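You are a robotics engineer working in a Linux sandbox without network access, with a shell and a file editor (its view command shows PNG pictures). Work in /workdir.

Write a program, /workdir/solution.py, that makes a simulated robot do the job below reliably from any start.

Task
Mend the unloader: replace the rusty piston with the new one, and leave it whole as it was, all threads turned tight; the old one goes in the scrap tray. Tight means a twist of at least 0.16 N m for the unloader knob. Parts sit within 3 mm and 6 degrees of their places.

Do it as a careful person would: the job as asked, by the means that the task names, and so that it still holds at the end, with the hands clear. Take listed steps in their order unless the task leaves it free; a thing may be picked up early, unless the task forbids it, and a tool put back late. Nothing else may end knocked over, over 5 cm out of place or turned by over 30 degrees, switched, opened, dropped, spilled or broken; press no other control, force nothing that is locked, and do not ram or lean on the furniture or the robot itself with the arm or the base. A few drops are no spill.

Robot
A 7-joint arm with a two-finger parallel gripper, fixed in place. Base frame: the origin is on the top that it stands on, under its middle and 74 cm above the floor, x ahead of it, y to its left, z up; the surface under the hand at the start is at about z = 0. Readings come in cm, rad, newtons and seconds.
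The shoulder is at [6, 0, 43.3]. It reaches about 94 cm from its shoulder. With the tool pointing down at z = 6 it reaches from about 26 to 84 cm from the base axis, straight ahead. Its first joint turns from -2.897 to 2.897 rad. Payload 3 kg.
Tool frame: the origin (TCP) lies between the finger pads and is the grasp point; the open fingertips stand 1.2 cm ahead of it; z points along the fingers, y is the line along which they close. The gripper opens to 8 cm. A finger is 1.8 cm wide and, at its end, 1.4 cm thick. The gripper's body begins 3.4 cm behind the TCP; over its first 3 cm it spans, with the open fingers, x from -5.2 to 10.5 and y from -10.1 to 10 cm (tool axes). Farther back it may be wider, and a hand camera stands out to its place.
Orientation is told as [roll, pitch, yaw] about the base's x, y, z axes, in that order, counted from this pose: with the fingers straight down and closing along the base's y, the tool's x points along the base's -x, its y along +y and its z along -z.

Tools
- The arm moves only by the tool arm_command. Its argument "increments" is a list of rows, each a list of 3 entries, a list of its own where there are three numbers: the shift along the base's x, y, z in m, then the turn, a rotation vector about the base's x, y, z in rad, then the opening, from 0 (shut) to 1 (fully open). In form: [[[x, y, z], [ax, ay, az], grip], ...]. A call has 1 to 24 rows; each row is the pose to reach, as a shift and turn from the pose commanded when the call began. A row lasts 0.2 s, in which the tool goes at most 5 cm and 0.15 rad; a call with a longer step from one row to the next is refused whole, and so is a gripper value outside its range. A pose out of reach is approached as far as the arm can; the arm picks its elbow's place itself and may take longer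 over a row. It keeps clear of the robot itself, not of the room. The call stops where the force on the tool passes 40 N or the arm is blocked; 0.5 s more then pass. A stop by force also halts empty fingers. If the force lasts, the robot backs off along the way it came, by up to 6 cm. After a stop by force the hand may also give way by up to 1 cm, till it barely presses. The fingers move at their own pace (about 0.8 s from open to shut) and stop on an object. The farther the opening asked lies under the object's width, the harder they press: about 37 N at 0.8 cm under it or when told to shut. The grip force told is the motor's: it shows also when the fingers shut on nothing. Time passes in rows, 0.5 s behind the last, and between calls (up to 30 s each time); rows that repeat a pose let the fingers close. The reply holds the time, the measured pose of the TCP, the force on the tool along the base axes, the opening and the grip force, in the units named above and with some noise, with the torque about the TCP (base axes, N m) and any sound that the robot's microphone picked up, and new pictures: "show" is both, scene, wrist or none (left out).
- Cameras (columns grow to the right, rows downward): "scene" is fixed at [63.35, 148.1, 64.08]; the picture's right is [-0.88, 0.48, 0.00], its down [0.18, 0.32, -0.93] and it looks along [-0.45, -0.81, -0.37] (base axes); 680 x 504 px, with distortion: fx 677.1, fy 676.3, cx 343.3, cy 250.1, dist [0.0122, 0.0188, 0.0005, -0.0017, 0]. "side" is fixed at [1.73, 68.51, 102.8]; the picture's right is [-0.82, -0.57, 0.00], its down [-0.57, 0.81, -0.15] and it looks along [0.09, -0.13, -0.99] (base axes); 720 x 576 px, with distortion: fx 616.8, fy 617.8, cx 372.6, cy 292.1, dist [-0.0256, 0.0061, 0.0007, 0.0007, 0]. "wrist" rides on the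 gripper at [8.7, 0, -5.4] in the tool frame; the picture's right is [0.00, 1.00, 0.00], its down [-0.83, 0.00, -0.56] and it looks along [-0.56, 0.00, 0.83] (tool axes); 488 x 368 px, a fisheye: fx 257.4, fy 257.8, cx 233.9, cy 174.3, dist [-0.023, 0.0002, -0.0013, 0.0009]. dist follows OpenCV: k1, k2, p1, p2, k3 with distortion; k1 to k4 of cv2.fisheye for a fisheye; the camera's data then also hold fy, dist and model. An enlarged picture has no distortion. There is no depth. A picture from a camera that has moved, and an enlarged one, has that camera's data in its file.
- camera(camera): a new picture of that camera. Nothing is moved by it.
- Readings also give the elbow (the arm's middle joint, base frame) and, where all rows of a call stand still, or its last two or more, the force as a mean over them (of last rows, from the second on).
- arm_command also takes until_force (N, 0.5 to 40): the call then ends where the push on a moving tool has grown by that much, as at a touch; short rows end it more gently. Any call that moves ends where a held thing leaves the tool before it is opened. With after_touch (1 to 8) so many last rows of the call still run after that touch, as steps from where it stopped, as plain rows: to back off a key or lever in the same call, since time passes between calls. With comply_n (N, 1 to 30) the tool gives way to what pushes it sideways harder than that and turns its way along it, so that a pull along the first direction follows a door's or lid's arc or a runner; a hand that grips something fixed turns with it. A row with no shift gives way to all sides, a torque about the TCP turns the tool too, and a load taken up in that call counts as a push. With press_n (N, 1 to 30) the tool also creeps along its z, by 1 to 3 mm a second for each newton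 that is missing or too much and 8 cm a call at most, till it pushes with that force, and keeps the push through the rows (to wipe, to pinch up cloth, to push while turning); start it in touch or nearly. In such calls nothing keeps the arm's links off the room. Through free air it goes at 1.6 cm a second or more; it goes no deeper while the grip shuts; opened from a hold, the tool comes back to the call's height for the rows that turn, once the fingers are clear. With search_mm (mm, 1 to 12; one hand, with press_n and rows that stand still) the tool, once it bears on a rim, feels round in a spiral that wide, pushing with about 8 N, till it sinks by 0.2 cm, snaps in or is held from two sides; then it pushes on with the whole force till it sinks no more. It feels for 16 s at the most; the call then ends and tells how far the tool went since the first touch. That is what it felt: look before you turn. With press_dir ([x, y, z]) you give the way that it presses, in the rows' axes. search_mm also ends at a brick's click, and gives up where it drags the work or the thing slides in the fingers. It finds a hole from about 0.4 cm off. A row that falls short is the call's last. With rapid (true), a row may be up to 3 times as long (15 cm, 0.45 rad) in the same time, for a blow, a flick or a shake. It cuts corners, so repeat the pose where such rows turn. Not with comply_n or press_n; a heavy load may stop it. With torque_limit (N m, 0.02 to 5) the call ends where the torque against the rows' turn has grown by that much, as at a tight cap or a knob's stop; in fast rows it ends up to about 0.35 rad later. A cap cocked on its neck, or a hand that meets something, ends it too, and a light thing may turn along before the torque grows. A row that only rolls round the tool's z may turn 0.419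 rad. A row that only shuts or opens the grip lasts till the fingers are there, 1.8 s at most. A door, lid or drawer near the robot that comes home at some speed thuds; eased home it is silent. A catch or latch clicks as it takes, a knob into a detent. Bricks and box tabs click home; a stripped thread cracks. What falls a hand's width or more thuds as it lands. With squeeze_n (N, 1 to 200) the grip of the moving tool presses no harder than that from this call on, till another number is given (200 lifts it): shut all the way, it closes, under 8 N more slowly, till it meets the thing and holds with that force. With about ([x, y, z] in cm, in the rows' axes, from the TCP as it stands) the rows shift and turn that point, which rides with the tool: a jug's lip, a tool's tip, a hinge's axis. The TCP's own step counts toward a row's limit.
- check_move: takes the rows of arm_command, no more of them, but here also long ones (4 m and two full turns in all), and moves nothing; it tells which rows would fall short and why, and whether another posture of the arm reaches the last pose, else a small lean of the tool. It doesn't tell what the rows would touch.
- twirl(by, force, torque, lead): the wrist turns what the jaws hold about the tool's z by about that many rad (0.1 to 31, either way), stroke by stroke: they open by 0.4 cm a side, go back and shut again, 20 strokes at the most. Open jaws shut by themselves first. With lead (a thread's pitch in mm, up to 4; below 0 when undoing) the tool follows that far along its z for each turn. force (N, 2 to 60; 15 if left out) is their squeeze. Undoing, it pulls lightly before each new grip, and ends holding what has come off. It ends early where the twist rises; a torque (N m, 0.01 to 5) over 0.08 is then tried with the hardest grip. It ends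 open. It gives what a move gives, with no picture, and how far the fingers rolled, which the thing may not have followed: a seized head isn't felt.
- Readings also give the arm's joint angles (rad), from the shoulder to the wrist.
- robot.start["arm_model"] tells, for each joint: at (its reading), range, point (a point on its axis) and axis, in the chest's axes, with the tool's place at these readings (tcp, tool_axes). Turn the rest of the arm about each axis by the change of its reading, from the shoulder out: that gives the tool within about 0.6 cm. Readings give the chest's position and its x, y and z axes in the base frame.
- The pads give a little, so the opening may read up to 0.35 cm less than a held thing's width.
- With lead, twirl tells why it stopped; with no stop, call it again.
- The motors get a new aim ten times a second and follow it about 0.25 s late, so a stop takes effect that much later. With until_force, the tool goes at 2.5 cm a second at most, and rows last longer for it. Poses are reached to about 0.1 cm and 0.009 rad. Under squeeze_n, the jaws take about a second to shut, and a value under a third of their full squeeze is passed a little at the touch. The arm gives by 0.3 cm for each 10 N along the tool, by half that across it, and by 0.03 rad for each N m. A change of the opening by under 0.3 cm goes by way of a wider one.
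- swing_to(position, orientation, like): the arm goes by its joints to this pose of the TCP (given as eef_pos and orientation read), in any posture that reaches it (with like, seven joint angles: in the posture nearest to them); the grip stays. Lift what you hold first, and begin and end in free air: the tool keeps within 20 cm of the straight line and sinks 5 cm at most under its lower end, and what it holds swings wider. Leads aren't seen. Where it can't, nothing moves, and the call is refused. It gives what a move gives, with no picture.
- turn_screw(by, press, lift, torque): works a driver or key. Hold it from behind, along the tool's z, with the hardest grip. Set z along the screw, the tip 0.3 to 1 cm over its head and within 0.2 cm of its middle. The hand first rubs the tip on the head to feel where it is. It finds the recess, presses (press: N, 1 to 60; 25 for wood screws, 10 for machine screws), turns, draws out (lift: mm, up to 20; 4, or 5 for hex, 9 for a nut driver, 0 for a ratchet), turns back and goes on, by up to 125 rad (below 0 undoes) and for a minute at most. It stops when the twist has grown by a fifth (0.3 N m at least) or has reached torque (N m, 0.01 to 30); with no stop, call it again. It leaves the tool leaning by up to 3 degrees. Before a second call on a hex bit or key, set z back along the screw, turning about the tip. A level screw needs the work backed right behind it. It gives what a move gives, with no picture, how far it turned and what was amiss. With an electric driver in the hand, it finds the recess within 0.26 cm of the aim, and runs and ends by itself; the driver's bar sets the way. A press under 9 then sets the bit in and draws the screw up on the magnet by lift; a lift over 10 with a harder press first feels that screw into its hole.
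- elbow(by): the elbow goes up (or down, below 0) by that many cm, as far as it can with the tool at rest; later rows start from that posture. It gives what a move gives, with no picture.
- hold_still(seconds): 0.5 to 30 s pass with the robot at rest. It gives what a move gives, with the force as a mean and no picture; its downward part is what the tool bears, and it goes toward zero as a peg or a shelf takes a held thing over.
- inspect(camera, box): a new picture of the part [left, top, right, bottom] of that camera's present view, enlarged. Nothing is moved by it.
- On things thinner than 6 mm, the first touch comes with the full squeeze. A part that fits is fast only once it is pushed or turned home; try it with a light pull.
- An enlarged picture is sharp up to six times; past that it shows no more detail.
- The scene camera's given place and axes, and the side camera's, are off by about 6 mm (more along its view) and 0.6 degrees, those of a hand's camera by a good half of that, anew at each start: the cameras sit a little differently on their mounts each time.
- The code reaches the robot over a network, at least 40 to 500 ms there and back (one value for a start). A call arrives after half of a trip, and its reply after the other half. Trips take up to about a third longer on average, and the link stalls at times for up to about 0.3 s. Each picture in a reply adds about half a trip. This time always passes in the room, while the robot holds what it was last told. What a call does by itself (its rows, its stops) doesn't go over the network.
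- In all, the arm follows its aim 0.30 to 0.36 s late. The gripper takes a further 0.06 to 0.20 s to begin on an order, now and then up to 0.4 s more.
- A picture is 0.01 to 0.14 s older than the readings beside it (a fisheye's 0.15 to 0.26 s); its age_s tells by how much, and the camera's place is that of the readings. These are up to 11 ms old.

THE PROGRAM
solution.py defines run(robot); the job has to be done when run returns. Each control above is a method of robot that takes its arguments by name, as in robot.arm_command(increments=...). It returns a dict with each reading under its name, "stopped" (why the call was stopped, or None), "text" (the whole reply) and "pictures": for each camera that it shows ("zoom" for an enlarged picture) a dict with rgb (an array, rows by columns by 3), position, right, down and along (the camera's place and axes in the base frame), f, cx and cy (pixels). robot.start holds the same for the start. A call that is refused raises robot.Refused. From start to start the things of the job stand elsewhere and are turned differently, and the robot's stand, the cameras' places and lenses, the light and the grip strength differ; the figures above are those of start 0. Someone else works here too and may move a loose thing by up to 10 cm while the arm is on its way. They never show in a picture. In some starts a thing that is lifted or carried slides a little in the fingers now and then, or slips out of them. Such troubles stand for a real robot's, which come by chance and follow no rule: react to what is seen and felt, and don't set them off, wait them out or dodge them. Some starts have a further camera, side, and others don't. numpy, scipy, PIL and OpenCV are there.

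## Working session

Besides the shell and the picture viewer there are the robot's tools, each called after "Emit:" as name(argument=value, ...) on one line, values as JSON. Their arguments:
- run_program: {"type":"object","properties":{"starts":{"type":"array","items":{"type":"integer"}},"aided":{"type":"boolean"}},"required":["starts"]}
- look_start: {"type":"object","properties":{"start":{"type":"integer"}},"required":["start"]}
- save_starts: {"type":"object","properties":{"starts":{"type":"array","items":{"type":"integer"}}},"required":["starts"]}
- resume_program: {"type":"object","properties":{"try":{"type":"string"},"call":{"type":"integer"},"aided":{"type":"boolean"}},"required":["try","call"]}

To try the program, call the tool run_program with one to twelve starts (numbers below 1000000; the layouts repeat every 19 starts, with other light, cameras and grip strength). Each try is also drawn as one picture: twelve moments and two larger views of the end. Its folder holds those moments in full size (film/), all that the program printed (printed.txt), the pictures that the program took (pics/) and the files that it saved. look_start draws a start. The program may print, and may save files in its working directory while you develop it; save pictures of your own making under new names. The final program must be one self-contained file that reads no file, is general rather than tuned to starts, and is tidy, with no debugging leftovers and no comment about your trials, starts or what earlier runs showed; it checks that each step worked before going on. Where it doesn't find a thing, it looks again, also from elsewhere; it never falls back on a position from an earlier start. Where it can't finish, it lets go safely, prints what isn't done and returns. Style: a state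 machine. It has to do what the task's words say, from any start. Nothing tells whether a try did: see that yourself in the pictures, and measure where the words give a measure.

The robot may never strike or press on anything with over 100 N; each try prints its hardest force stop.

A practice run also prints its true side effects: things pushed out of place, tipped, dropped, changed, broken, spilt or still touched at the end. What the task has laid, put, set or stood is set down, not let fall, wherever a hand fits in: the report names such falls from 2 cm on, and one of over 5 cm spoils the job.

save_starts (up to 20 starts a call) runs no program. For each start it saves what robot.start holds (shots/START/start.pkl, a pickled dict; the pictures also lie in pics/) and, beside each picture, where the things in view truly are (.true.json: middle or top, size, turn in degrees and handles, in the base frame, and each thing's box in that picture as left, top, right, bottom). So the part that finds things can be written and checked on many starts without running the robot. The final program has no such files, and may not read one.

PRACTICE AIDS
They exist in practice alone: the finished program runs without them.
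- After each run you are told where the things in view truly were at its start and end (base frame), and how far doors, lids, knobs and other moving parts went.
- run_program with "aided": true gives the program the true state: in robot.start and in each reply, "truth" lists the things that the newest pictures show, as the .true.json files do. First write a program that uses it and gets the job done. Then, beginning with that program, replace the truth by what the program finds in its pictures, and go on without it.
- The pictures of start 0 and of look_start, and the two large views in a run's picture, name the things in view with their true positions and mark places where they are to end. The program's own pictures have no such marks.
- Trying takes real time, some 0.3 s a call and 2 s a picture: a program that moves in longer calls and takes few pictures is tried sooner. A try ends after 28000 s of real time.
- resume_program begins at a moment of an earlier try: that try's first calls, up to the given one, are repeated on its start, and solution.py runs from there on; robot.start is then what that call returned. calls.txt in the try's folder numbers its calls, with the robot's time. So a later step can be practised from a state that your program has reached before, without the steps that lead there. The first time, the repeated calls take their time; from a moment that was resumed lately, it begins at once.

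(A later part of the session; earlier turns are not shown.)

```bash
cd /workdir; cat src/d_bench.py; cat src/c_arm.py
```

```text
# ---------------------------------------------------------------- the bench

def solid(low, high, spacing=1.5):
    """Points all over the faces of a box."""
    points = lattice(*(np.linspace(a, b, int(np.ceil((b - a) / spacing)) + 1)
                       for a, b in zip(low, high)))
    return points[np.any((points == low) | (points == high), axis=1)]


def box_distance(points, low, high):
    beyond = np.maximum(np.subtract(low, points), np.subtract(points, high))
    return np.linalg.norm(np.maximum(beyond, 0), axis=-1) + np.minimum(beyond.max(axis=-1), 0)


@dataclass
class Frame:
    """Where a thing stands on the bench, and which way its length runs."""
    origin: np.ndarray
    yaw: float
    score: float = 0.0

    @property
    def axes(self):
        return np.array([heading(self.yaw), heading(self.yaw + np.pi / 2), UP])

    def outer(self, points):
        return self.origin + np.asarray(points) @ self.axes

    def inner(self, points):
        return (points - self.origin) @ self.axes.T


TRAY_SIZE = np.array([13.0, 10.0, 3.2])
TRAY_FLOOR = 0.4
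PLATE_SIZE = np.array([10.0, 8.0, 0.8])
NECK_TOP = 7.9
UNLOADER = (((-2.1, -1.9, 0.8), (2.1, 1.9, 5.6)),       # body, ports and neck, in the plate's frame
            ((-5.2, -1.1, 2.4), (5.2, 1.1, 4.7)),
            ((-1.6, -1.6, 5.6), (1.6, 1.6, NECK_TOP)))
LEAFLET_HALF = 21.0
LEAFLET_RISE = np.array([0.0, 13.4, 26.5])      # from its foot to its top edge
STAND = np.vstack([solid((-20, -14, 5), (15, 23, 10), 2.5), solid((-1, -7, 10), (13, 7, 30), 2.5)])


def border(size, margin, z):
    """Points round a rectangle that is grown by margin."""
    spots = lattice(np.linspace(-1, 1, 7), np.linspace(-1, 1, 6))
    spots = spots[np.abs(spots).max(axis=1) == 1] * (size[:2] / 2 + margin)
    return np.c_[spots, np.full(len(spots), z)]


def on_leaflet(across, up):
    spots = lattice(across, up)
    return np.outer(spots[:, 0], EAST) + np.outer(spots[:, 1], LEAFLET_RISE)


# What is seen on and round a thing: (points in its frame, colour, whether they have that colour).
TRAY_LOOK = ((np.vstack([border(TRAY_SIZE, -0.6, z) for z in (0, TRAY_SIZE[2])]), "orange", True),
             (np.vstack([border(TRAY_SIZE, 0.7, z) for z in (0, TRAY_SIZE[2])]), "orange", False))
PLATE_LOOK = ((border(PLATE_SIZE, -0.4, PLATE_SIZE[2]), "grey", True),
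              (border(PLATE_SIZE, 0.6, PLATE_SIZE[2]), "grey", False))
ACROSS = np.linspace(1 - LEAFLET_HALF, LEAFLET_HALF - 1, 8)
LEAFLET_LOOK = ((on_leaflet(ACROSS, [0.1, 0.35, 0.65]), "white", True),
                (on_leaflet(ACROSS, [0.04]), "wood", False),
                (on_leaflet(ACROSS, [0]) - 1.2 * NORTH, "wood", True),
                (on_leaflet([-LEAFLET_HALF - 1.5, LEAFLET_HALF + 1.5], [0, 0.1, 0.2]), "wood", True))


def fit_frame(look, pictures, places, least):
    """The frame, near one of the places (x, y, yaw), where a thing's look is best matched."""
    def score(trials):
        x, y, yaw = trials.T[:, :, None]
        origin, total = x[..., None] * EAST + y[..., None] * NORTH, 1.0
        for points, colour, present in look:
            world = (origin + points[:, :1] * heading(yaw) + points[:, 1:2] * heading(yaw + np.pi / 2)
                     + points[:, 2:] * UP)
            seen = np.array([picture.shows(world) for picture in pictures])
            fits = np.array([picture.sample(picture.colour(colour), world) for picture in pictures])
            fits = fits if present else 1 - fits
            total = total * np.sum(seen * fits, axis=(0, 2)) / (np.sum(seen, axis=(0, 2)) + 3)
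        return total

    def refine(place):
        scale = np.array([1.5, 1.5, 0.12])
        best, value = climb(lambda trials, _: score(place + trials * scale), 3, (0, 0))
        return (value, *(place + best * scale))

    found = max(refine(place) for place in places[np.argsort(-score(places))[:3]])
    value, x, y, yaw = max(found, refine(np.add(found[1:], [0, 0, np.pi / 2])))
    return Frame(np.array([x, y, 0]), yaw, value) if value > least else None


def places_round(middle, reach):
    steps = np.arange(-reach, reach + 1, 3.0)
    return lattice(middle[0] + steps, middle[1] + steps, np.arange(6) * np.pi / 6)


class Bench:
    """A map round the unloader: its plate, the tray, the leaflet, bare wood and other things."""
    CELL, SPAN = 0.5, 48

    def __init__(self, axis, pictures):
        self.axis = at_height(axis, 0)
        self.plate = fit_frame(PLATE_LOOK, pictures, places_round(self.axis, 0), 0.15)
        self.tray = fit_frame(TRAY_LOOK, pictures, places_round(self.axis, 39), 0.4)
        away, distance, aside = lattice(np.radians(np.arange(0, 360, 10)), np.arange(6, 40, 2.0),
                                        np.arange(-28, 29, 4)).T
        feet = (self.axis + distance[:, None] * heading(away)
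                + aside[:, None] * heading(away - np.pi / 2))
        self.leaflet = fit_frame(LEAFLET_LOOK, pictures, np.c_[feet[:, :2], away - np.pi / 2], 0.2)

        steps = np.arange(-self.SPAN, self.SPAN, self.CELL)
        self.grid = self.axis + lattice(steps, steps, [0]).reshape(len(steps), len(steps), 3)
        self.wood = np.any([picture.shows(self.grid)
                            & (picture.sample(picture.colour("wood"), self.grid) > 0.5)
                            for picture in pictures], axis=0) & ~self.under_leaflet(self.grid)
        known = self.under_leaflet(self.grid, 3) | (apart(self.grid, self.axis) < 9)
        if self.tray:
            known |= self.in_tray(self.grid, -4)
        self.bulky = ndimage.binary_opening(~self.wood & ~known, np.ones((6, 6)))

    def cell(self, points):
        index = np.round((points - self.grid[0, 0])[..., :2] / self.CELL).astype(int)
        return tuple(np.moveaxis(np.clip(index, 0, len(self.grid) - 1), -1, 0))

    def under_leaflet(self, points, margin=0.0):
        if self.leaflet is None:
            return np.zeros(points.shape[:-1], bool)
        local = self.leaflet.inner(points)
        return (abs(local[..., 0]) < LEAFLET_HALF + margin) & (local[..., 1] > -margin)

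    def in_tray(self, points, margin=0.0):
        return np.all(abs(self.tray.inner(points)[..., :2]) < TRAY_SIZE[:2] / 2 - margin, axis=-1)

    def on_plate(self, points, margin=0.0):
        return np.all(abs(self.plate.inner(points)[..., :2]) < PLATE_SIZE[:2] / 2 - margin, axis=-1)

    def in_unloader(self, points):
        local = self.plate.inner(points)
        return np.any([box_distance(local, *box) < 0.3 for box in UNLOADER], axis=0)

    def level(self, points):
        """The height of what a part rests on at these places."""
        return np.where(self.on_plate(points), PLATE_SIZE[2], self.in_tray(points) * TRAY_FLOOR)

    def room(self, points):
        """How far these places are from anything but bare wood."""
        free = self.wood & ~self.in_tray(self.grid, -0.5) & ~self.on_plate(self.grid, -0.5)
        return self.CELL * ndimage.distance_transform_edt(free)[self.cell(points)]

    def bare_in(self, picture):
        """A mask of the pixels in which the map has nothing but wood."""
        width, height = picture.size
        ground = picture.on_level(lattice(np.arange(height), np.arange(width))[:, ::-1], 0)
        mask = (self.room(ground) > 0.9).reshape(height, width).astype(np.uint8)
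        for box in UNLOADER:
            corners = picture.project(self.plate.outer(lattice(*zip(*box)) * 1.1))
            cv2.fillConvexPoly(mask, cv2.convexHull(corners.astype(np.int32)), 0)
        return mask

    def obstacles(self):
        """Points on everything that stays in its place."""
        walls = solid(TRAY_SIZE * [-0.5, -0.5, 0], TRAY_SIZE * [0.5, 0.5, 1], 0.8)
        walls = self.tray.outer(walls)
        clouds = [STAND, walls[~self.in_tray(walls, 0.1)],
                  self.grid[::4, ::4][self.bulky[::4, ::4]] + 5.5 * UP,
                  self.plate.outer(solid(PLATE_SIZE * [-0.5, -0.5, 0], PLATE_SIZE * [0.5, 0.5, 1], 1)),
                  *(self.plate.outer(solid(*box, 1)) for box in UNLOADER)]
        if self.leaflet:
            board = on_leaflet(np.linspace(-LEAFLET_HALF, LEAFLET_HALF, 22), np.linspace(0, 1, 16))
            wall = lattice(np.arange(-45, 46, 5), [LEAFLET_RISE[1] + 6], np.arange(5, 70, 5))
            clouds += [self.leaflet.outer(board), self.leaflet.outer(wall)]
        return np.vstack(clouds)


# ---------------------------------------------------------------- the arm
# A hand pose is [x, y, z, roll, pitch, yaw]; its yaw is never wrapped, so it tells the wrist's turn.

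class Trouble(Exception):
    """A move did not go as it should."""


class Slipped(Trouble):
    """The part is no longer in the fingers."""


class Impossible(Exception):
    """The job cannot be finished."""


def hand_at(position, yaw, pitch=0.0, roll=0.0):
    return np.array([*position, roll, pitch, yaw], float)


def shifted(hand, offset):
    return hand + np.r_[offset, 0, 0, 0]


def turn_of(hand):
    return Rotation.from_euler("xyz", hand[3:])


def axes_of(hand):
    return turn_of(hand).as_matrix() @ TOOL_DOWN


def between(start, end, step, turn):
    """Evenly spaced poses after start, up to end."""
    way = end - start
    count = np.ceil(max(1, np.linalg.norm(way[:3]) / step, np.linalg.norm(way[3:]) / turn))
    return [start + way * (i + 1) / count for i in range(int(count))]


class Linkage:
    """The arm's joints, to foresee its posture."""
    WRIST_TURNS = (-1.4, 2.9)       # yaw beyond the arm's bearing that keeps the last joint free

    def __init__(self, start):
        model = start["arm_model"]
        chest, axes = np.array(start["chest position"]), np.array(start["chest axes"])
        self.zero = np.array(model["at"])
        self.low, self.high = np.array(model["range"]).T
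        self.points = chest + np.array(model["point"]) @ axes
        self.axes = unit(np.array(model["axis"]) @ axes)
        self.tcp = np.array(start["eef_pos"], float)
        self.tool = Rotation.from_euler("xyz", start["orientation"]).as_matrix()
        self.shoulder = self.points[0]
        self.heights = np.arange(0, 50, 3.0)
        self.nearest = [self.first_reach(z, np.arange(20, 40, 0.5)) for z in self.heights]
        self.farthest = [self.first_reach(z, np.arange(86, 60, -1.0)) for z in self.heights]

    def bearing_of(self, point):
        return bearing(point[:3] - self.shoulder)

    def forward(self, joints):
        """The joints' points and axes, and the tool's place and turn."""
        turns = Rotation.from_rotvec(self.axes * (joints - self.zero)[:, None]).as_matrix()
        turn, offset, points, axes = np.eye(3), np.zeros(3), [], []
        for point, axis, own in zip(self.points, self.axes, turns):
            points.append(turn @ point + offset)
            axes.append(turn @ axis)
            turn = turn @ own
            offset = points[-1] - turn @ point
        return np.array(points), np.array(axes), turn @ self.tcp + offset, turn @ self.tool

    def solve(self, joints, hand, rounds=3, free=np.ones(7)):
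        """The nearest joint angles for a hand pose."""
        wanted = turn_of(hand).as_matrix()
        for _ in range(rounds):
            points, axes, tcp, tool = self.forward(joints)
            error = np.r_[(hand[:3] - tcp) / 30, Rotation.from_matrix(wanted @ tool.T).as_rotvec()]
            effect = np.c_[np.cross(axes, tcp - points) / 30, axes].T * free
            step = effect.T @ np.linalg.solve(effect @ effect.T + 1e-3 * np.eye(6), error)
            joints = joints + step / max(1, 2 * np.abs(step).max())
        return joints

    def upright(self, hand):
        """The posture for a hand pose with the elbow straight above the line of reach."""
        towards = self.bearing_of(hand)
        guess = np.array([towards, 0.5, 0, 2.0, 0, 0.6, towards - hand[5]])
        return self.solve(guess, hand, 8, np.arange(7) != 2)

    def slack(self, joints, hand):
        """How far the joints are from their ends; below 0 if the pose is not reached."""
        if np.linalg.norm(self.forward(joints)[2] - hand[:3]) > 0.5:
            return -1.0
        margins = np.minimum(joints - self.low, self.high - joints)
        return float(np.min(margins - [0.1, 0.1, 0.1, 0.03, 0.1, 0.05, 0.35]))

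    def first_reach(self, z, distances):
        """The first of these distances from the shoulder that the hand reaches, pointing down."""
        hands = (hand_at(at_height(self.shoulder + r * EAST, z), 0) for r in distances)
        return next(apart(h, self.shoulder) for h in hands if self.slack(self.upright(h), h) > 0)

    def outward(self, hand):
        """The pose, moved away from the shoulder if the arm cannot fold that far."""
        missing = np.interp(hand[2], self.heights, self.nearest) - apart(hand, self.shoulder)
        return shifted(hand, max(missing, 0) * heading(self.bearing_of(hand)))

    def within(self, hand):
        """The pose, moved along the line of reach till the arm is neither folded nor stretched."""
        excess = apart(hand, self.shoulder) + 2 - np.interp(hand[2], self.heights, self.farthest)
        return self.outward(shifted(hand, -max(excess, 0) * heading(self.bearing_of(hand))))

    def yaws(self, point, like=None):
        """Comfortable yaws over a point: a fan of them, or the one equal to like."""
        low, high = self.bearing_of(point) + np.array(self.WRIST_TURNS)
        if like is None:
            return np.linspace(low, high, 19)
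        middle = (low + high) / 2
        return [yaw for yaw in [middle + wrap(like - middle)] if low - 0.3 < yaw < high + 0.3]


class Arm:
    """Moves the hand, keeps track of the commanded pose, and takes the hand camera's pictures."""

    def __init__(self, robot):
        self.robot = robot
        self.reply = robot.start
        self.linkage = Linkage(robot.start)
        self.aim = np.r_[self.reply["eef_pos"], self.reply["orientation"]]
        untwisted = self.linkage.bearing_of(self.aim) - self.joints[6]
        self.aim[5] = untwisted + wrap(self.aim[5] - untwisted)
        self.opening = self.width
        self.holding = False
        self.shift, self.cast = np.zeros(3), np.zeros(3)
        self.first_view = robot.start["pictures"]["wrist"]
        self.first_hand = self.hand

    @property
    def hand(self):
        hand = np.r_[self.reply["eef_pos"], self.reply["orientation"]]
        hand[5] = self.aim[5] + wrap(hand[5] - self.aim[5])
        return hand

    @property
    def joints(self):
        return np.array(self.reply["joint angles"])

    @property
    def width(self):
        return self.reply["grip_width"]

    def call(self, name, **arguments):
        try:
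            self.reply = getattr(self.robot, name)(**arguments)
        except self.robot.Refused as refusal:
            raise Trouble(f"{name} was refused: {refusal}") from refusal
        return not self.reply["stopped"] and "out of reach" not in self.reply["text"]

    def check_hold(self):
        if self.holding and (self.width < 0.8 or "left the tool" in self.reply["text"]):
            self.holding = False
            raise Slipped("the part left the fingers")

    def rows(self, hands, **options):
        """Goes through these poses; tells whether it got to the end."""
        back = turn_of(self.aim).inv()
        opening = min(1.0, self.opening / 8)
        rows = [[((hand - self.aim)[:3] / 100).tolist(), (turn_of(hand) * back).as_rotvec().tolist(),
                 opening] for hand in hands]
        done = self.call("arm_command", increments=rows, **options)
        if done:
            self.aim = hands[-1].copy()
        else:
            yaw = self.reply["orientation"][2]
            self.aim = min([self.aim, *hands], key=lambda hand: abs(wrap(hand[5] - yaw)))
            self.aim = self.hand
        self.check_hold()
        return done

    def attempt(self, *route, step=3.5, turn=0.13, hold=0, **options):
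        """Follows the route's corners; tells whether it got to the end."""
        hands = [hand for a, b in zip((self.aim, *route), route) for hand in between(a, b, step, turn)]
        hands += [route[-1]] * hold
        each = min(24, int(2.9 / turn)) if abs(route[-1][5] - self.aim[5]) > 2.9 else 24
        return all(self.rows(hands[i:i + each], **options) for i in range(0, len(hands), each))

    def go(self, *route, **options):
        if not self.attempt(*route, **options):
            raise Trouble(f"a move stopped short: {self.reply['stopped'] or 'out of reach'}")

    def settle(self, hand):
        """Goes to a pose nearby and corrects what the joints' friction leaves."""
        self.go(hand, step=1.5, hold=2)
        for _ in range(3):
            error = hand - self.hand
            if np.linalg.norm(error[:2]) < 0.05 and abs(error[2]) < 0.15:
                break
            self.go(self.aim + 0.8 * error, hold=2)
        self.aim = hand.copy()

    def swing(self, hand):
        """Goes to a pose by the joints, into the upright posture."""
        orientation = [float(angle) for angle in wrap(hand[3:])]
        done = self.call("swing_to", position=hand[:3].tolist(), orientation=orientation,
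                         like=self.linkage.upright(hand).tolist())
        self.aim = hand.copy()
        if not done:
            self.aim = self.hand
            raise Trouble("a swing stopped short")
        self.check_hold()

    def open(self, width):
        self.holding = False
        self.opening = min(width, 8.0)
        self.rows([self.aim])

    def shut(self, squeeze):
        self.opening = 0.0
        self.rows([self.aim], squeeze_n=squeeze)

    def rest(self, seconds=0.5):
        self.call("hold_still", seconds=seconds)
        self.check_hold()

    def twist(self):
        """The lasting torque about the upright, as the median of a few readings."""
        readings = []
        for _ in range(3):
            self.rest()
            readings.append(self.reply["torque"][2])
        return float(np.median(readings))

    def foresee(self, hand):
        """The hand camera as it would stand at a hand pose."""
        turn = axes_of(hand) @ axes_of(self.first_hand).T
        view = {key: turn @ self.first_view[key] for key in ("right", "down", "along")}
        view["position"] = hand[:3] + turn @ (self.first_view["position"] - self.first_hand[:3])
        return Picture({**self.first_view, **view}, axes_of(hand), self.shift)

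    def look(self):
        data = self.robot.camera(camera="wrist")["pictures"]["wrist"]
        return Picture(data, axes_of(self.hand), self.shift, self.cast)

    def zoom(self, point, radius):
        """An enlarged picture of what lies within radius of a point."""
        view = self.foresee(self.hand)
        half = min(radius * view.scale(point), 150)
        middle = np.clip(view.project(point), half, view.size - half)
        box = [int(edge) for edge in (*(middle - half), *(middle + half))]
        data = self.robot.inspect(camera="wrist", box=box)["pictures"]["zoom"]
        return Picture(data, axes_of(self.hand), self.shift, self.cast)
```

```bash
cd /workdir; cat src/e_plan.py
```

```text
# ---------------------------------------------------------------- parts, grasps and routes

@dataclass(eq=False)
class Part:
    name: str
    shape: Shape
    crown: Shape            # its upper end, as far as that shows when it is in the unloader
    patch: tuple            # colour, least and most area of the patch that gives it away
    grip: float             # height of the grasp above its foot
    seat: float             # height of its foot in the unloader
    entry: float            # height of what it has to clear on its way in
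    pose: Pose = None       # None while it is in the hand or lost
    last_seen: np.ndarray = None

    def standing(self, foot):
        return Pose(foot + self.shape.length / 2 * UP)

    @property
    def safe_tilt(self):
        """Let go with less tilt than this, it rights itself."""
        return 0.6 * np.arctan(2 * self.shape.radius / self.shape.length)


@dataclass
class Hold:
    """A part's middle and axis in the tool's frame."""
    part: Part
    centre: np.ndarray
    axis: np.ndarray

    @classmethod
    def of(cls, part, pose, hand):
        axes = axes_of(hand)
        axis = pose.axis @ axes
        if part.shape is SPRING and axis[2] > 0:        # either end of it may be the top
            axis = -axis
        return cls(part, (pose.centre - hand[:3]) @ axes, axis)

    def pose(self, hand):
        axes = axes_of(hand)
        return Pose(hand[:3] + axes @ self.centre, axes @ self.axis)

    @property
    def endwise(self):
        return abs(self.axis[1]) > 0.7

    @property
    def width(self):
        return self.part.shape.length if self.endwise else 2 * self.part.shape.radius

    @property
    def opening(self):
        return min(8.0, self.width + 2.2)

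    def resting(self, spot, yaw, pitch):
        """The hand pose that rests the part on a spot."""
        pose = self.pose(hand_at((0, 0, 0), yaw, pitch))
        return hand_at(spot + self.part.shape.half_height(pose.axis) * UP - pose.centre, yaw, pitch)

    def pitch_for(self, tilt, level):
        """The pitch that comes nearest to a tilt of the part with the hand off the bench,
        and what is then missing."""
        lean = np.arctan2(-self.axis[0], -self.axis[2])
        wanted = 0.0 if self.endwise else wrap(tilt - lean)
        for pitch in np.linspace(np.clip(wanted, -1.2, 1.2), 0, 40):
            if headroom(self.resting(level * UP, 0, pitch), level) > 0:
                break
        return pitch, np.pi / 2 - abs(tilt) if self.endwise else abs(wanted - pitch)

    def can_stand(self):
        return self.pitch_for(0.0, 0.0)[1] < self.part.safe_tilt


# The hand in the tool's frame, on the side of positive y: boxes, and balls as (x, y, z, radius).
HAND_BOXES = (((-2.6, -1, -10), (2.6, 10.3, -3.4)), ((-5.4, -1, -7.3), (-2.6, 2.5, -3.3)),
              ((2.6, -1, -8.6), (8.0, 0.6, -5.5)))
HAND_BALLS = np.array([[8.7, 0, -5.4, 1.9], [0, 0, -13, 5.5], [0, 0, -20, 6.5]])
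HAND_CORNERS = np.array([[-0.9, 0, 1.2, 0.12], [0.9, 0, 1.2, 0.12], [-5.3, 0, -3.3, 0.4],
                         [8.7, 0, -5.4, 2.3], [0, 0, -13, 6.5]])
CRUISE = 7.3            # no loose part stands as high as this


def headroom(hand, level=0.0):
    """How far the hand could sink before it comes too near the level."""
    return np.min(hand[2] + HAND_CORNERS[:, :3] @ axes_of(hand)[2] - HAND_CORNERS[:, 3]) - level


class Planner:
    """Chooses hand poses and routes that keep the arm clear of what is on the bench."""

    def __init__(self, arm, bench, parts):
        self.arm, self.linkage, self.bench, self.parts = arm, arm.linkage, bench, parts

    def cloud(self, without=None):
        loose = [part.shape.skin(part.pose) for part in self.parts if part.pose and part is not without]
        return np.vstack([self.bench.obstacles(), *loose])

    def clearance(self, hand, cloud, opening, hold=None, joints=None):
        """The least distance of the hand, its load and the forearm from the cloud."""
        axes = axes_of(hand)
        near = cloud[np.linalg.norm(cloud - hand[:3], axis=1) < 30]
        local = (np.vstack([near, hand[:3] - 30 * UP]) - hand[:3]) @ axes
        half = opening / 2
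        fingers = (((-0.9, half, -0.8), (0.9, half + 1.4, 1.2)),
                   ((-1.0, half, -3.4), (1.0, half + 2.6, -0.8)))
        folded = np.c_[local[:, 0], abs(local[:, 1]), local[:, 2]]
        gaps = [box_distance(folded, *box).min() for box in HAND_BOXES + fingers]
        gaps += [np.linalg.norm(local - ball[:3], axis=1).min() - ball[3] for ball in HAND_BALLS]
        if hold:
            along = dot(local - hold.centre, hold.axis)
            aside = np.linalg.norm(local - hold.centre - along * hold.axis, axis=1)
            size = np.array([hold.part.shape.radius, hold.part.shape.length / 2])
            gaps.append(box_distance(np.c_[aside, along], -size, size).min())
        if joints is not None:
            points = self.linkage.forward(joints)[0]
            gaps += [np.linalg.norm(cloud - point, axis=1).min() - 8
                     for point in np.linspace(points[3], points[4], 5)]
        return min(gaps)

    def merit(self, hand, cloud, opening, hold=None, enough=2.5):
        """How good a pose is: its clearance up to enough, less for strain and for turning."""
        joints = self.linkage.upright(hand)
        slack = self.linkage.slack(joints, hand)
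        if slack < 0:
            return -20.0
        gap = self.clearance(hand, cloud, opening, hold, joints)
        return (min(gap, enough) + 3 * min(gap - 0.3, 0) + 2 * min(slack - 0.2, 0)
                - 0.1 * abs(hand[5] - self.arm.aim[5]))

    def grasps(self, part, pose):
        """Hand poses that could take hold of a part."""
        shape, axis = part.shape, pose.axis
        if abs(axis[2]) > 0.85:
            upper = axis * np.sign(axis[2])
            point = pose.centre + (part.grip - shape.length / 2) * upper
            for yaw in [*self.linkage.yaws(point), *self.linkage.yaws(point, self.arm.aim[5])]:
                ahead, left, up = Frame(point, yaw).axes @ upper
                for extra in (0,) if axis[2] > 0 else (-0.5, 0.75):
                    yield hand_at(point, yaw, np.arctan2(ahead, up) + extra, -np.arcsin(left))
            return
        level = max(0.0, pose.centre[2] - shape.half_height(axis) - 0.1, self.bench.level(pose.centre))
        for quarter in range(4):
            point = pose.centre + (quarter % 2 == 0) * (part.grip - 0.3 - shape.length / 2) * axis
            for yaw in self.linkage.yaws(point, bearing(axis) + quarter * np.pi / 2):
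                for pitch in np.linspace(-0.56, 0.88, 19):
                    hand = hand_at(point, yaw, pitch)
                    lift = max(-headroom(hand, level), 0.3 * (shape.radius - 1))
                    for more in (0, 0.4):
                        if lift + more < 0.85 + 0.4 * (shape.radius - 1):
                            yield shifted(hand, (lift + more) * UP)

    def best_grasp(self, part, pose, to_stand):
        """The best grasp and its merit; to_stand favours one from which the part can be stood up."""
        cloud = self.cloud(without=part)
        options = [(-20.0, None)]
        for hand in self.grasps(part, pose):
            hold = Hold.of(part, pose, hand)
            merit = self.merit(hand, cloud, hold.opening, enough=2.5 if pose.tilt < 0.5 else 1.0)
            if pose.tilt > 0.5:
                missing = hold.pitch_for(0.0, 0.0)[1]
                if to_stand and missing < part.safe_tilt - 0.03:
                    merit += 1.5 - 2 * missing
                else:
                    merit -= 0.3 * abs(hand[4]) + 0.3 * hold.endwise
                merit -= 0.5 * (hand[2] - pose.centre[2])
            options.append((merit, hand))
        return max(options, key=lambda option: option[0])

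    def spots(self):
        """Places on bare wood for putting a part down, the best first."""
        bench = self.bench
        spots = bench.grid[::4, ::4].reshape(-1, 3)
        distance, reach = apart(spots, bench.axis), apart(spots, self.linkage.shoulder)
        room = bench.room(spots)
        for part in self.parts:
            if part.pose and apart(part.pose.centre, bench.axis) > 3:
                room = np.minimum(room, apart(spots, part.pose.centre) - 3.5)
        merit = np.minimum(room, 8) - 0.25 * distance
        merit[(room < 3.5) | (distance < 11) | (reach < 33) | (reach > 72)] = -np.inf
        chosen = []
        while len(chosen) < 10 and np.isfinite(merit.max()):
            chosen.append(spots[np.argmax(merit)])
            merit[apart(spots, chosen[-1]) < 5] = -np.inf
        return chosen

    def put_downs(self, hold, spots, level, upright):
        """Hand poses that set a held part on the spots, as (merit, pose), the best first."""
        tilts = (0.0,) if upright else (np.pi / 2, -np.pi / 2)
        pitch = min((hold.pitch_for(tilt, level) for tilt in tilts), key=lambda p: p[1] + 0.1 * abs(p[0]))[0]
        cloud, options = self.cloud(), []
        for rank, spot in enumerate(spots):
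            for yaw in self.linkage.yaws(spot):
                hand = hold.resting(at_height(spot, level), yaw, pitch)
                options.append((self.merit(hand, cloud, hold.opening, hold) - 0.1 * rank, hand))
        return sorted(options, key=lambda option: -option[0])

    def viewpoints(self, point, count, heights):
        """Hand poses, far apart in yaw, from which the camera has a free sight of a point."""
        cloud, options = self.cloud(), []
        screens = cloud[np.linalg.norm(cloud - point, axis=1) > 3]
        for yaw in self.linkage.yaws(point):
            for z in heights:
                hand = self.linkage.within(hand_at(at_height(point, z), yaw))
                sight = np.linspace(point, hand[:3] + axes_of(hand) @ HAND_BALLS[0, :3], 12)
                free = np.linalg.norm(screens[:, None] - sight, axis=-1).min()
                merit = self.merit(hand, cloud, 8.0)
                if merit > 1:
                    options.append((merit + 2 * min(free, 1.5) - 0.1 * z, hand))
                    break
        chosen = []
        while options and len(chosen) < count:
            chosen.append(max(options, key=lambda option: option[0])[1])
            options = [option for option in options if abs(option[1][5] - chosen[-1][5]) > 0.9]
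        return sorted(chosen, key=lambda hand: abs(hand[5] - self.arm.aim[5]))

    def route(self, goal, hold=None):
        """Poses on a way to the goal: up, across above all loose parts, and down."""
        start, cloud, opening = self.arm.aim, self.cloud(), self.arm.width

        def lowest(hand):
            load = hold.part.shape.skin(hold.pose(hand))[:, 2].min() if hold else np.inf
            return min(headroom(hand), load)

        def gap(hand, joints=None):
            return min(self.clearance(hand, cloud, opening, hold, joints), lowest(hand))

        needed = min(1.8, gap(start) - 0.1, gap(goal) - 0.1)
        slack = min(0.0, self.linkage.slack(self.arm.joints, start)) - 0.05
        floor = CRUISE if apart(start, goal) > 2 or abs(goal - start)[3:].max() > 0.3 else 0.0
        bottom = max(hand[2] + max(0, floor - lowest(hand)) for hand in (start, goal))
        best = (-np.inf, None)
        for top in np.arange(bottom, max(38, bottom + 1), 2.5):
            for shares in ((0, 1), (0, 0.5), (0.5, 1), (0, 0.25), (0.75, 1)):
                corners = [start + (goal - start) * share for share in shares]
                corners = [start, *(shifted(hand, (top - hand[2]) * UP) for hand in corners), goal]
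                way = [self.linkage.outward(hand) for a, b in zip(corners, corners[1:])
                       if abs(b - a).max() > 1e-6 for hand in between(a, b, 3, 0.125)][:-1] + [goal]
                least, joints = np.inf, self.arm.joints
                for hand in way:
                    joints = self.linkage.solve(joints, hand, 2)
                    reached = self.linkage.slack(joints, hand) > slack
                    least = min(least, gap(hand, joints)) if reached else -np.inf
                    if least <= best[0]:
                        break
                if least >= needed:
                    return way
                best = max(best, (least, way), key=lambda option: option[0])
        if best[0] < min(needed, 0.3):
            raise Trouble("no free way there")
        return best[1]
```

```bash
cd /workdir; sed -n 1,300p src/f_job.py
```

```text
# ---------------------------------------------------------------- the job

PITCH = 0.15            # of the knob's thread
THREAD = 0.6            # how far the knob goes down on it
TIGHT = 0.38            # the twist to end with, in N m
LIGHT, FIRM = 8, 200    # limits of the grip, in N
STROKE = (-0.7, 2.4)    # the wrist's turn in one stroke, beyond the arm's bearing
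HOVER = 5.5             # height of the hand over a grasp while it looks at the part
SURE = 0.4              # score from which a fit counts as the part
CLEAR = 0.48            # score from which a sighting from afar is followed up at once


class Job:
    """The state machine: each state is a method that returns the next one, or None at the end."""

    def __init__(self, robot):
        self.robot, self.arm = robot, Arm(robot)
        self.knob = Part("knob", KNOB, KNOB, ("deep red", 3, 45), 4.3, 6.8 + THREAD, 12.0)
        self.spring = Part("spring", SPRING, SPRING, ("yellow", 1.0, 12), 1.9, 9.2, 10.4)
        self.old = Part("rusty piston", OLD_PISTON, OLD_CROWN, ("brown", 1.2, 14), 4.0, 5.4, NECK_TOP)
        self.new = Part("new piston", NEW_PISTON, NEW_CROWN, ("steel", 0.3, 12), 4.0, 5.4, NECK_TOP)
        self.parts = (self.knob, self.spring, self.old, self.new)
        self.steps = [(self.new, "bench"), (self.knob, "bench"), (self.spring, "bench"),
                      (self.old, "tray"), (self.new, "unloader"), (self.spring, "unloader"),
                      (self.knob, "unloader")]
        self.axis = self.bench = self.planner = self.hold = None
        self.screwed_on, self.tight, self.tries = True, False, 0

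    @property
    def part(self):
        return self.steps[0][0]

    @property
    def goal(self):
        return self.steps[0][1]

    def run(self):
        state, troubles = self.find_unloader, 0
        try:
            while state:
                try:
                    state = state()
                except Trouble as trouble:
                    print(f"{state.__name__}: {trouble}")
                    troubles += 1
                    if troubles > 20 or self.planner is None:
                        raise Impossible(str(trouble)) from trouble
                    state = self.recover
        except Impossible as reason:
            self.give_up(reason)

    # ---- states: getting to know the bench

    def find_unloader(self):
        """Finds the red knob in the first pictures, else by looking round, and goes over it."""
        arm = self.arm
        arm.cast = Picture(arm.first_view).wood_cast()
        arm.open(8.0)
        pictures = [Picture(data) for data in self.robot.start["pictures"].values()]
        home = at_height(arm.aim, 34)
        reach, towards = apart(home, arm.linkage.shoulder), arm.linkage.bearing_of(home)
        for turn in (0, 0.4, -0.4, 0.8, -0.8, None):
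            guesses = [pose for picture in pictures for pose in self.knobs_in(picture)]
            for guess in sorted(guesses, key=lambda pose: -pose.score)[:2]:
                self.fly(at_height(guess.centre, 33))
                seen = [pose for pose in self.knobs_in(arm.look()) if apart(pose.centre, guess.centre) < 12]
                if seen:
                    self.knob.pose = max(seen, key=lambda pose: pose.score)
                    return self.survey
            if turn is not None:
                self.fly(at_height(arm.linkage.shoulder + reach * heading(towards + turn), 34))
                pictures = [arm.look(), Picture(self.robot.camera(camera="scene")["pictures"]["scene"])]
        raise Impossible("the unloader was not found")

    def survey(self):
        """Maps the bench from above, then measures the unloader's axis and the camera's mount."""
        arm, knob = self.arm, self.knob
        yaws = arm.linkage.yaws(knob.pose.centre)
        wide, close = [], []
        for yaw in yaws[[4, 0, 18, 14, 9]]:
            arm.swing(hand_at(at_height(knob.pose.centre, 30), yaw))
            arm.rest()
            wide.append(arm.look())
        knob.pose = fit(KNOB, wide, knob.pose, [EAST, NORTH], stages=(0.6, 0.3))
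        if knob.pose.score < SURE:
            raise Impossible("what was taken for the unloader is none")
        for yaw in yaws[[12, 18, 6, 0]]:
            arm.go(hand_at(at_height(knob.pose.centre, 17.5), yaw), hold=2)
            close.append(arm.zoom(knob.pose.centre, 4.5))
        knob.pose, arm.shift = fit_mount(KNOB, close, knob.pose)
        for picture in wide:
            picture.eye = picture.eye + picture.tool @ arm.shift
        self.axis = at_height(knob.pose.centre, 0)
        self.bench = Bench(self.axis, wide)
        for turn in (-1.0, 1.0, 2.5):
            if self.bench.tray is None or self.bench.plate is None:
                self.fly(self.axis + 33 * UP + 10 * heading(arm.linkage.bearing_of(self.axis) + 2 * turn))
                wide.append(arm.look())
                self.bench = Bench(self.axis, wide)
        if self.bench.tray is None or self.bench.plate is None:
            raise Impossible("the scrap tray or the unloader's plate was not found")
        for part in (self.spring, self.old):
            part.pose = part.standing(self.axis + part.seat * UP)
        self.new.last_seen = self.axis
        self.planner = Planner(arm, self.bench, self.parts)
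        return self.locate

    # ---- states: one step, which takes one part to its goal

    def locate(self):
        """Sees where the step's part is now, and from that decides what is to do."""
        part = self.part
        self.tries += 1
        if self.tries > 14:
            raise Impossible(f"the {part.name} would not go to the {self.goal}")
        if part.pose:
            part.last_seen = part.pose.centre
        if not (part.pose and self.confirm(part)):
            self.search(part)
        if self.place_of(part) == self.goal and (part.pose.tilt < 0.15 or self.goal == "tray"):
            print(f"the {part.name} is at the {self.goal}")
            self.steps.pop(0)
            self.tries = 0
            return self.locate if self.steps else self.tighten
        if part is self.knob and self.screwed_on:
            return self.unscrew
        return self.pick_up

    def unscrew(self):
        """Turns the knob off stroke by stroke, always with a slight pull, till it lifts."""
        arm, knob = self.arm, self.knob
        low, high = arm.linkage.bearing_of(self.axis) + np.array(STROKE)
        foot = knob.pose.centre[2] - KNOB.length / 2
        for _ in range(13):
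            hand = hand_at(self.axis + (foot + knob.grip) * UP, low)
            arm.open(5.4)
            arm.go(np.r_[arm.aim[:5], low], turn=0.4)
            arm.settle(hand)
            arm.shut(FIRM)
            self.check_width(2 * KNOB.radius)
            near_end = foot > knob.seat - 0.15
            arm.go(shifted(arm.aim, (0.25 if near_end else 0.13) * UP))
            arm.go(np.r_[arm.aim[:5], high], turn=0.4)
            foot = min(foot + PITCH * (high - low) / (2 * np.pi), knob.seat)
            knob.pose = knob.standing(self.axis + foot * UP)
            hand[2], hand[5] = foot + knob.grip, high
            if near_end and arm.attempt(shifted(hand, 1.2 * UP), step=0.3, until_force=5):
                self.screwed_on = False
                self.take(Hold.of(knob, knob.pose, hand))
                return self.lift
        raise Impossible("the knob does not come off")

    def pick_up(self):
        """Grasps the part, if it is still where it was seen."""
        arm, part = self.arm, self.part
        _, hand = self.planner.best_grasp(part, part.pose, self.goal != "tray")
        if hand is None:
            raise Impossible(f"the {part.name} is out of reach")
        hold = Hold.of(part, part.pose, hand)
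        arm.open(hold.opening)
        self.travel(shifted(hand, HOVER * UP))
        arm.go(hand, step=0.5, until_force=6)
        arm.settle(hand)
        if self.place_of(part) != "unloader":
            seen = fit(part.shape, [self.zoom_on(part, part.pose)], part.pose, [0.3 * EAST, 0.3 * NORTH])
            if seen.score < 0.75 * SURE or apart(seen.centre, part.pose.centre) > 0.5:
                raise Trouble(f"the {part.name} is not between the fingers")
        hold = Hold.of(part, part.pose, arm.hand)
        hold.centre[1] = 0
        arm.shut(FIRM)
        self.check_width(hold.width)
        self.take(hold)
        return self.lift

    def lift(self):
        """Draws the part straight out of, or off, what it rests on."""
        arm, part = self.arm, self.hold.part
        for _ in range(2):
            pose = self.hold.pose(arm.aim)
            foot = pose.centre[2] - part.shape.half_height(pose.axis)
            rise = part.entry + 1.8 - foot if apart(pose.centre, self.axis) < 1.5 else 2.0
            arm.go(shifted(arm.aim, max(rise, 0.5) * UP), step=0.5, hold=2, until_force=8)
            if not self.review_hold():
                break
        return self.carry

    def carry(self):
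        if self.goal == "tray":
            return self.put_in_tray
        straight = abs(np.arctan2(self.hold.axis[0], -self.hold.axis[2])) < 0.3 and not self.hold.endwise
        return self.insert if self.goal == "unloader" and straight else self.put_on_bench

    def put_on_bench(self):
        """Stands the part on bare wood; if this grasp can't, lays it where the next one can."""
        planner, hold = self.planner, self.hold
        upright = hold.can_stand()
        spots = [spot for spot in planner.spots() if upright or apart(spot, hold.part.last_seen) > 3]
        while spots:
            options = planner.put_downs(hold, spots[:5], 0.0, upright)
            if not upright:
                options = [(merit + planner.best_grasp(hold.part, hold.pose(hand), True)[0], hand)
                           for merit, hand in options[:36:3]]
            hand = max(options, key=lambda option: option[0])[1]
            spot = at_height(hold.pose(hand).centre, 0)
            self.travel(shifted(hand, CRUISE * UP))
            if self.is_bare(spot) or len(spots) == 1:
                self.set_down(spot, hand[5], 0.0, upright)
                return self.locate
            spots = [other for other in spots if apart(other, spot) > 1]
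        raise Impossible("there is no room on the bench")

    def put_in_tray(self):
        """Sets the part on the tray's floor, after a fresh look at the tray."""
        bench, hold = self.bench, self.hold
        upright = hold.can_stand() and abs(hold.pitch_for(0.0, 0.0)[0]) < 0.3
        for _ in range(4):
            spots = bench.tray.outer(lattice([-3.2, 0, 3.2] if upright else [-2, 0, 2], [0], [0]))
            spots = sorted(spots, key=lambda spot: apart(spot, self.axis))
            hand = self.planner.put_downs(hold, spots, TRAY_FLOOR, upright)[0][1]
            spot = at_height(hold.pose(hand).centre, TRAY_FLOOR)
            self.travel(shifted(hand, 4.0 * UP))
            tray = self.see_tray()
            if tray is None:
                self.seek_tray()
                continue
            bench.tray = tray
            if bench.in_tray(spot, 2.4 if upright else 3.8):
                self.set_down(spot, hand[5], TRAY_FLOOR, upright)
                return self.locate
        raise Trouble("the tray is not where it was seen")

    def insert(self):
        """Lowers the part along the unloader's axis; if it stops on a rim, feels for the way in."""
        arm, part = self.arm, self.hold.part
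        low, high = arm.linkage.bearing_of(self.axis) + np.array(STROKE)
        yaw = np.clip(arm.aim[5], low, high)
        seat, clear = self.axis + part.seat * UP, (part.entry - part.seat + 0.8) * UP

        def seated():
            return self.hold.resting(seat, yaw, self.hold.pitch_for(0.0, 0.0)[0])

        self.travel(shifted(seated(), clear + 1.5 * UP))
        for _ in range(3):
            self.review_hold()
            arm.settle(shifted(seated(), clear))
            arm.attempt(shifted(seated(), -0.8 * UP), step=0.4, until_force=4)
            if arm.hand[2] > seated()[2] + 0.4:
                arm.attempt(arm.aim, hold=5, press_n=9, search_mm=4)
                arm.aim = arm.hand
            if arm.hand[2] < seated()[2] + 0.4:
                self.let_go(part.standing(seat))
                return self.locate
            arm.go(shifted(arm.aim, (seated()[2] - arm.aim[2]) * UP + clear + UP), step=0.5)
        print(f"the {part.name} does not go in from this grasp")
        return self.put_on_bench

    # ---- states: the end

    def tighten(self):
        """Runs the knob down with a light grip, then turns it tight by the felt twist."""
        arm, knob = self.arm, self.knob
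        low, high = arm.linkage.bearing_of(self.axis) + np.array(STROKE)
        foot = knob.pose.centre[2] - KNOB.length / 2
        self.screwed_on = True

        def take_hold(yaw, squeeze):
            arm.open(5.4)
            arm.go(np.r_[arm.aim[:5], yaw], turn=0.4)
            arm.settle(hand_at(self.axis + (foot + knob.grip) * UP, yaw))
            arm.shut(squeeze)
            self.check_width(2 * KNOB.radius)

        for _ in range(13):
            take_hold(high, LIGHT)
            arm.go(shifted(arm.aim, -0.1 * UP))
            if not arm.attempt(np.r_[arm.aim[:5], low], turn=0.3, torque_limit=0.1):
                break
            foot = max(foot - PITCH * (high - low) / (2 * np.pi), knob.seat - THREAD)
        take_hold(low + 2.0, FIRM)
        twist = 0.0
        while twist < TIGHT and arm.aim[5] > low:
            arm.go(arm.aim - [0, 0, 0, 0, 0, 0.04 if twist < 0.12 else 0.012], hold=2)
            twist = arm.reply["torque"][2]
            if twist >= TIGHT:
                twist = arm.twist()
        self.tight = twist >= TIGHT
        print(f"the knob took a twist of {twist:.2f} N m")
        arm.open(6.4)
        arm.go(shifted(arm.aim, HOVER * UP), step=1.5, hold=2)
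        return self.check_knob

    def check_knob(self):
        """The knob is done if it is tight and sits as low as it did at first."""
        knob = self.knob
        home = knob.standing(self.axis + (knob.seat - THREAD) * UP)
        knob.pose = fit(KNOB, [self.zoom_on(knob, home)], home, [0.4 * UP])
        proud = knob.pose.centre[2] - home.centre[2]
        if self.tight and proud < 0.2:
            return self.finish
        self.tries += 1
```

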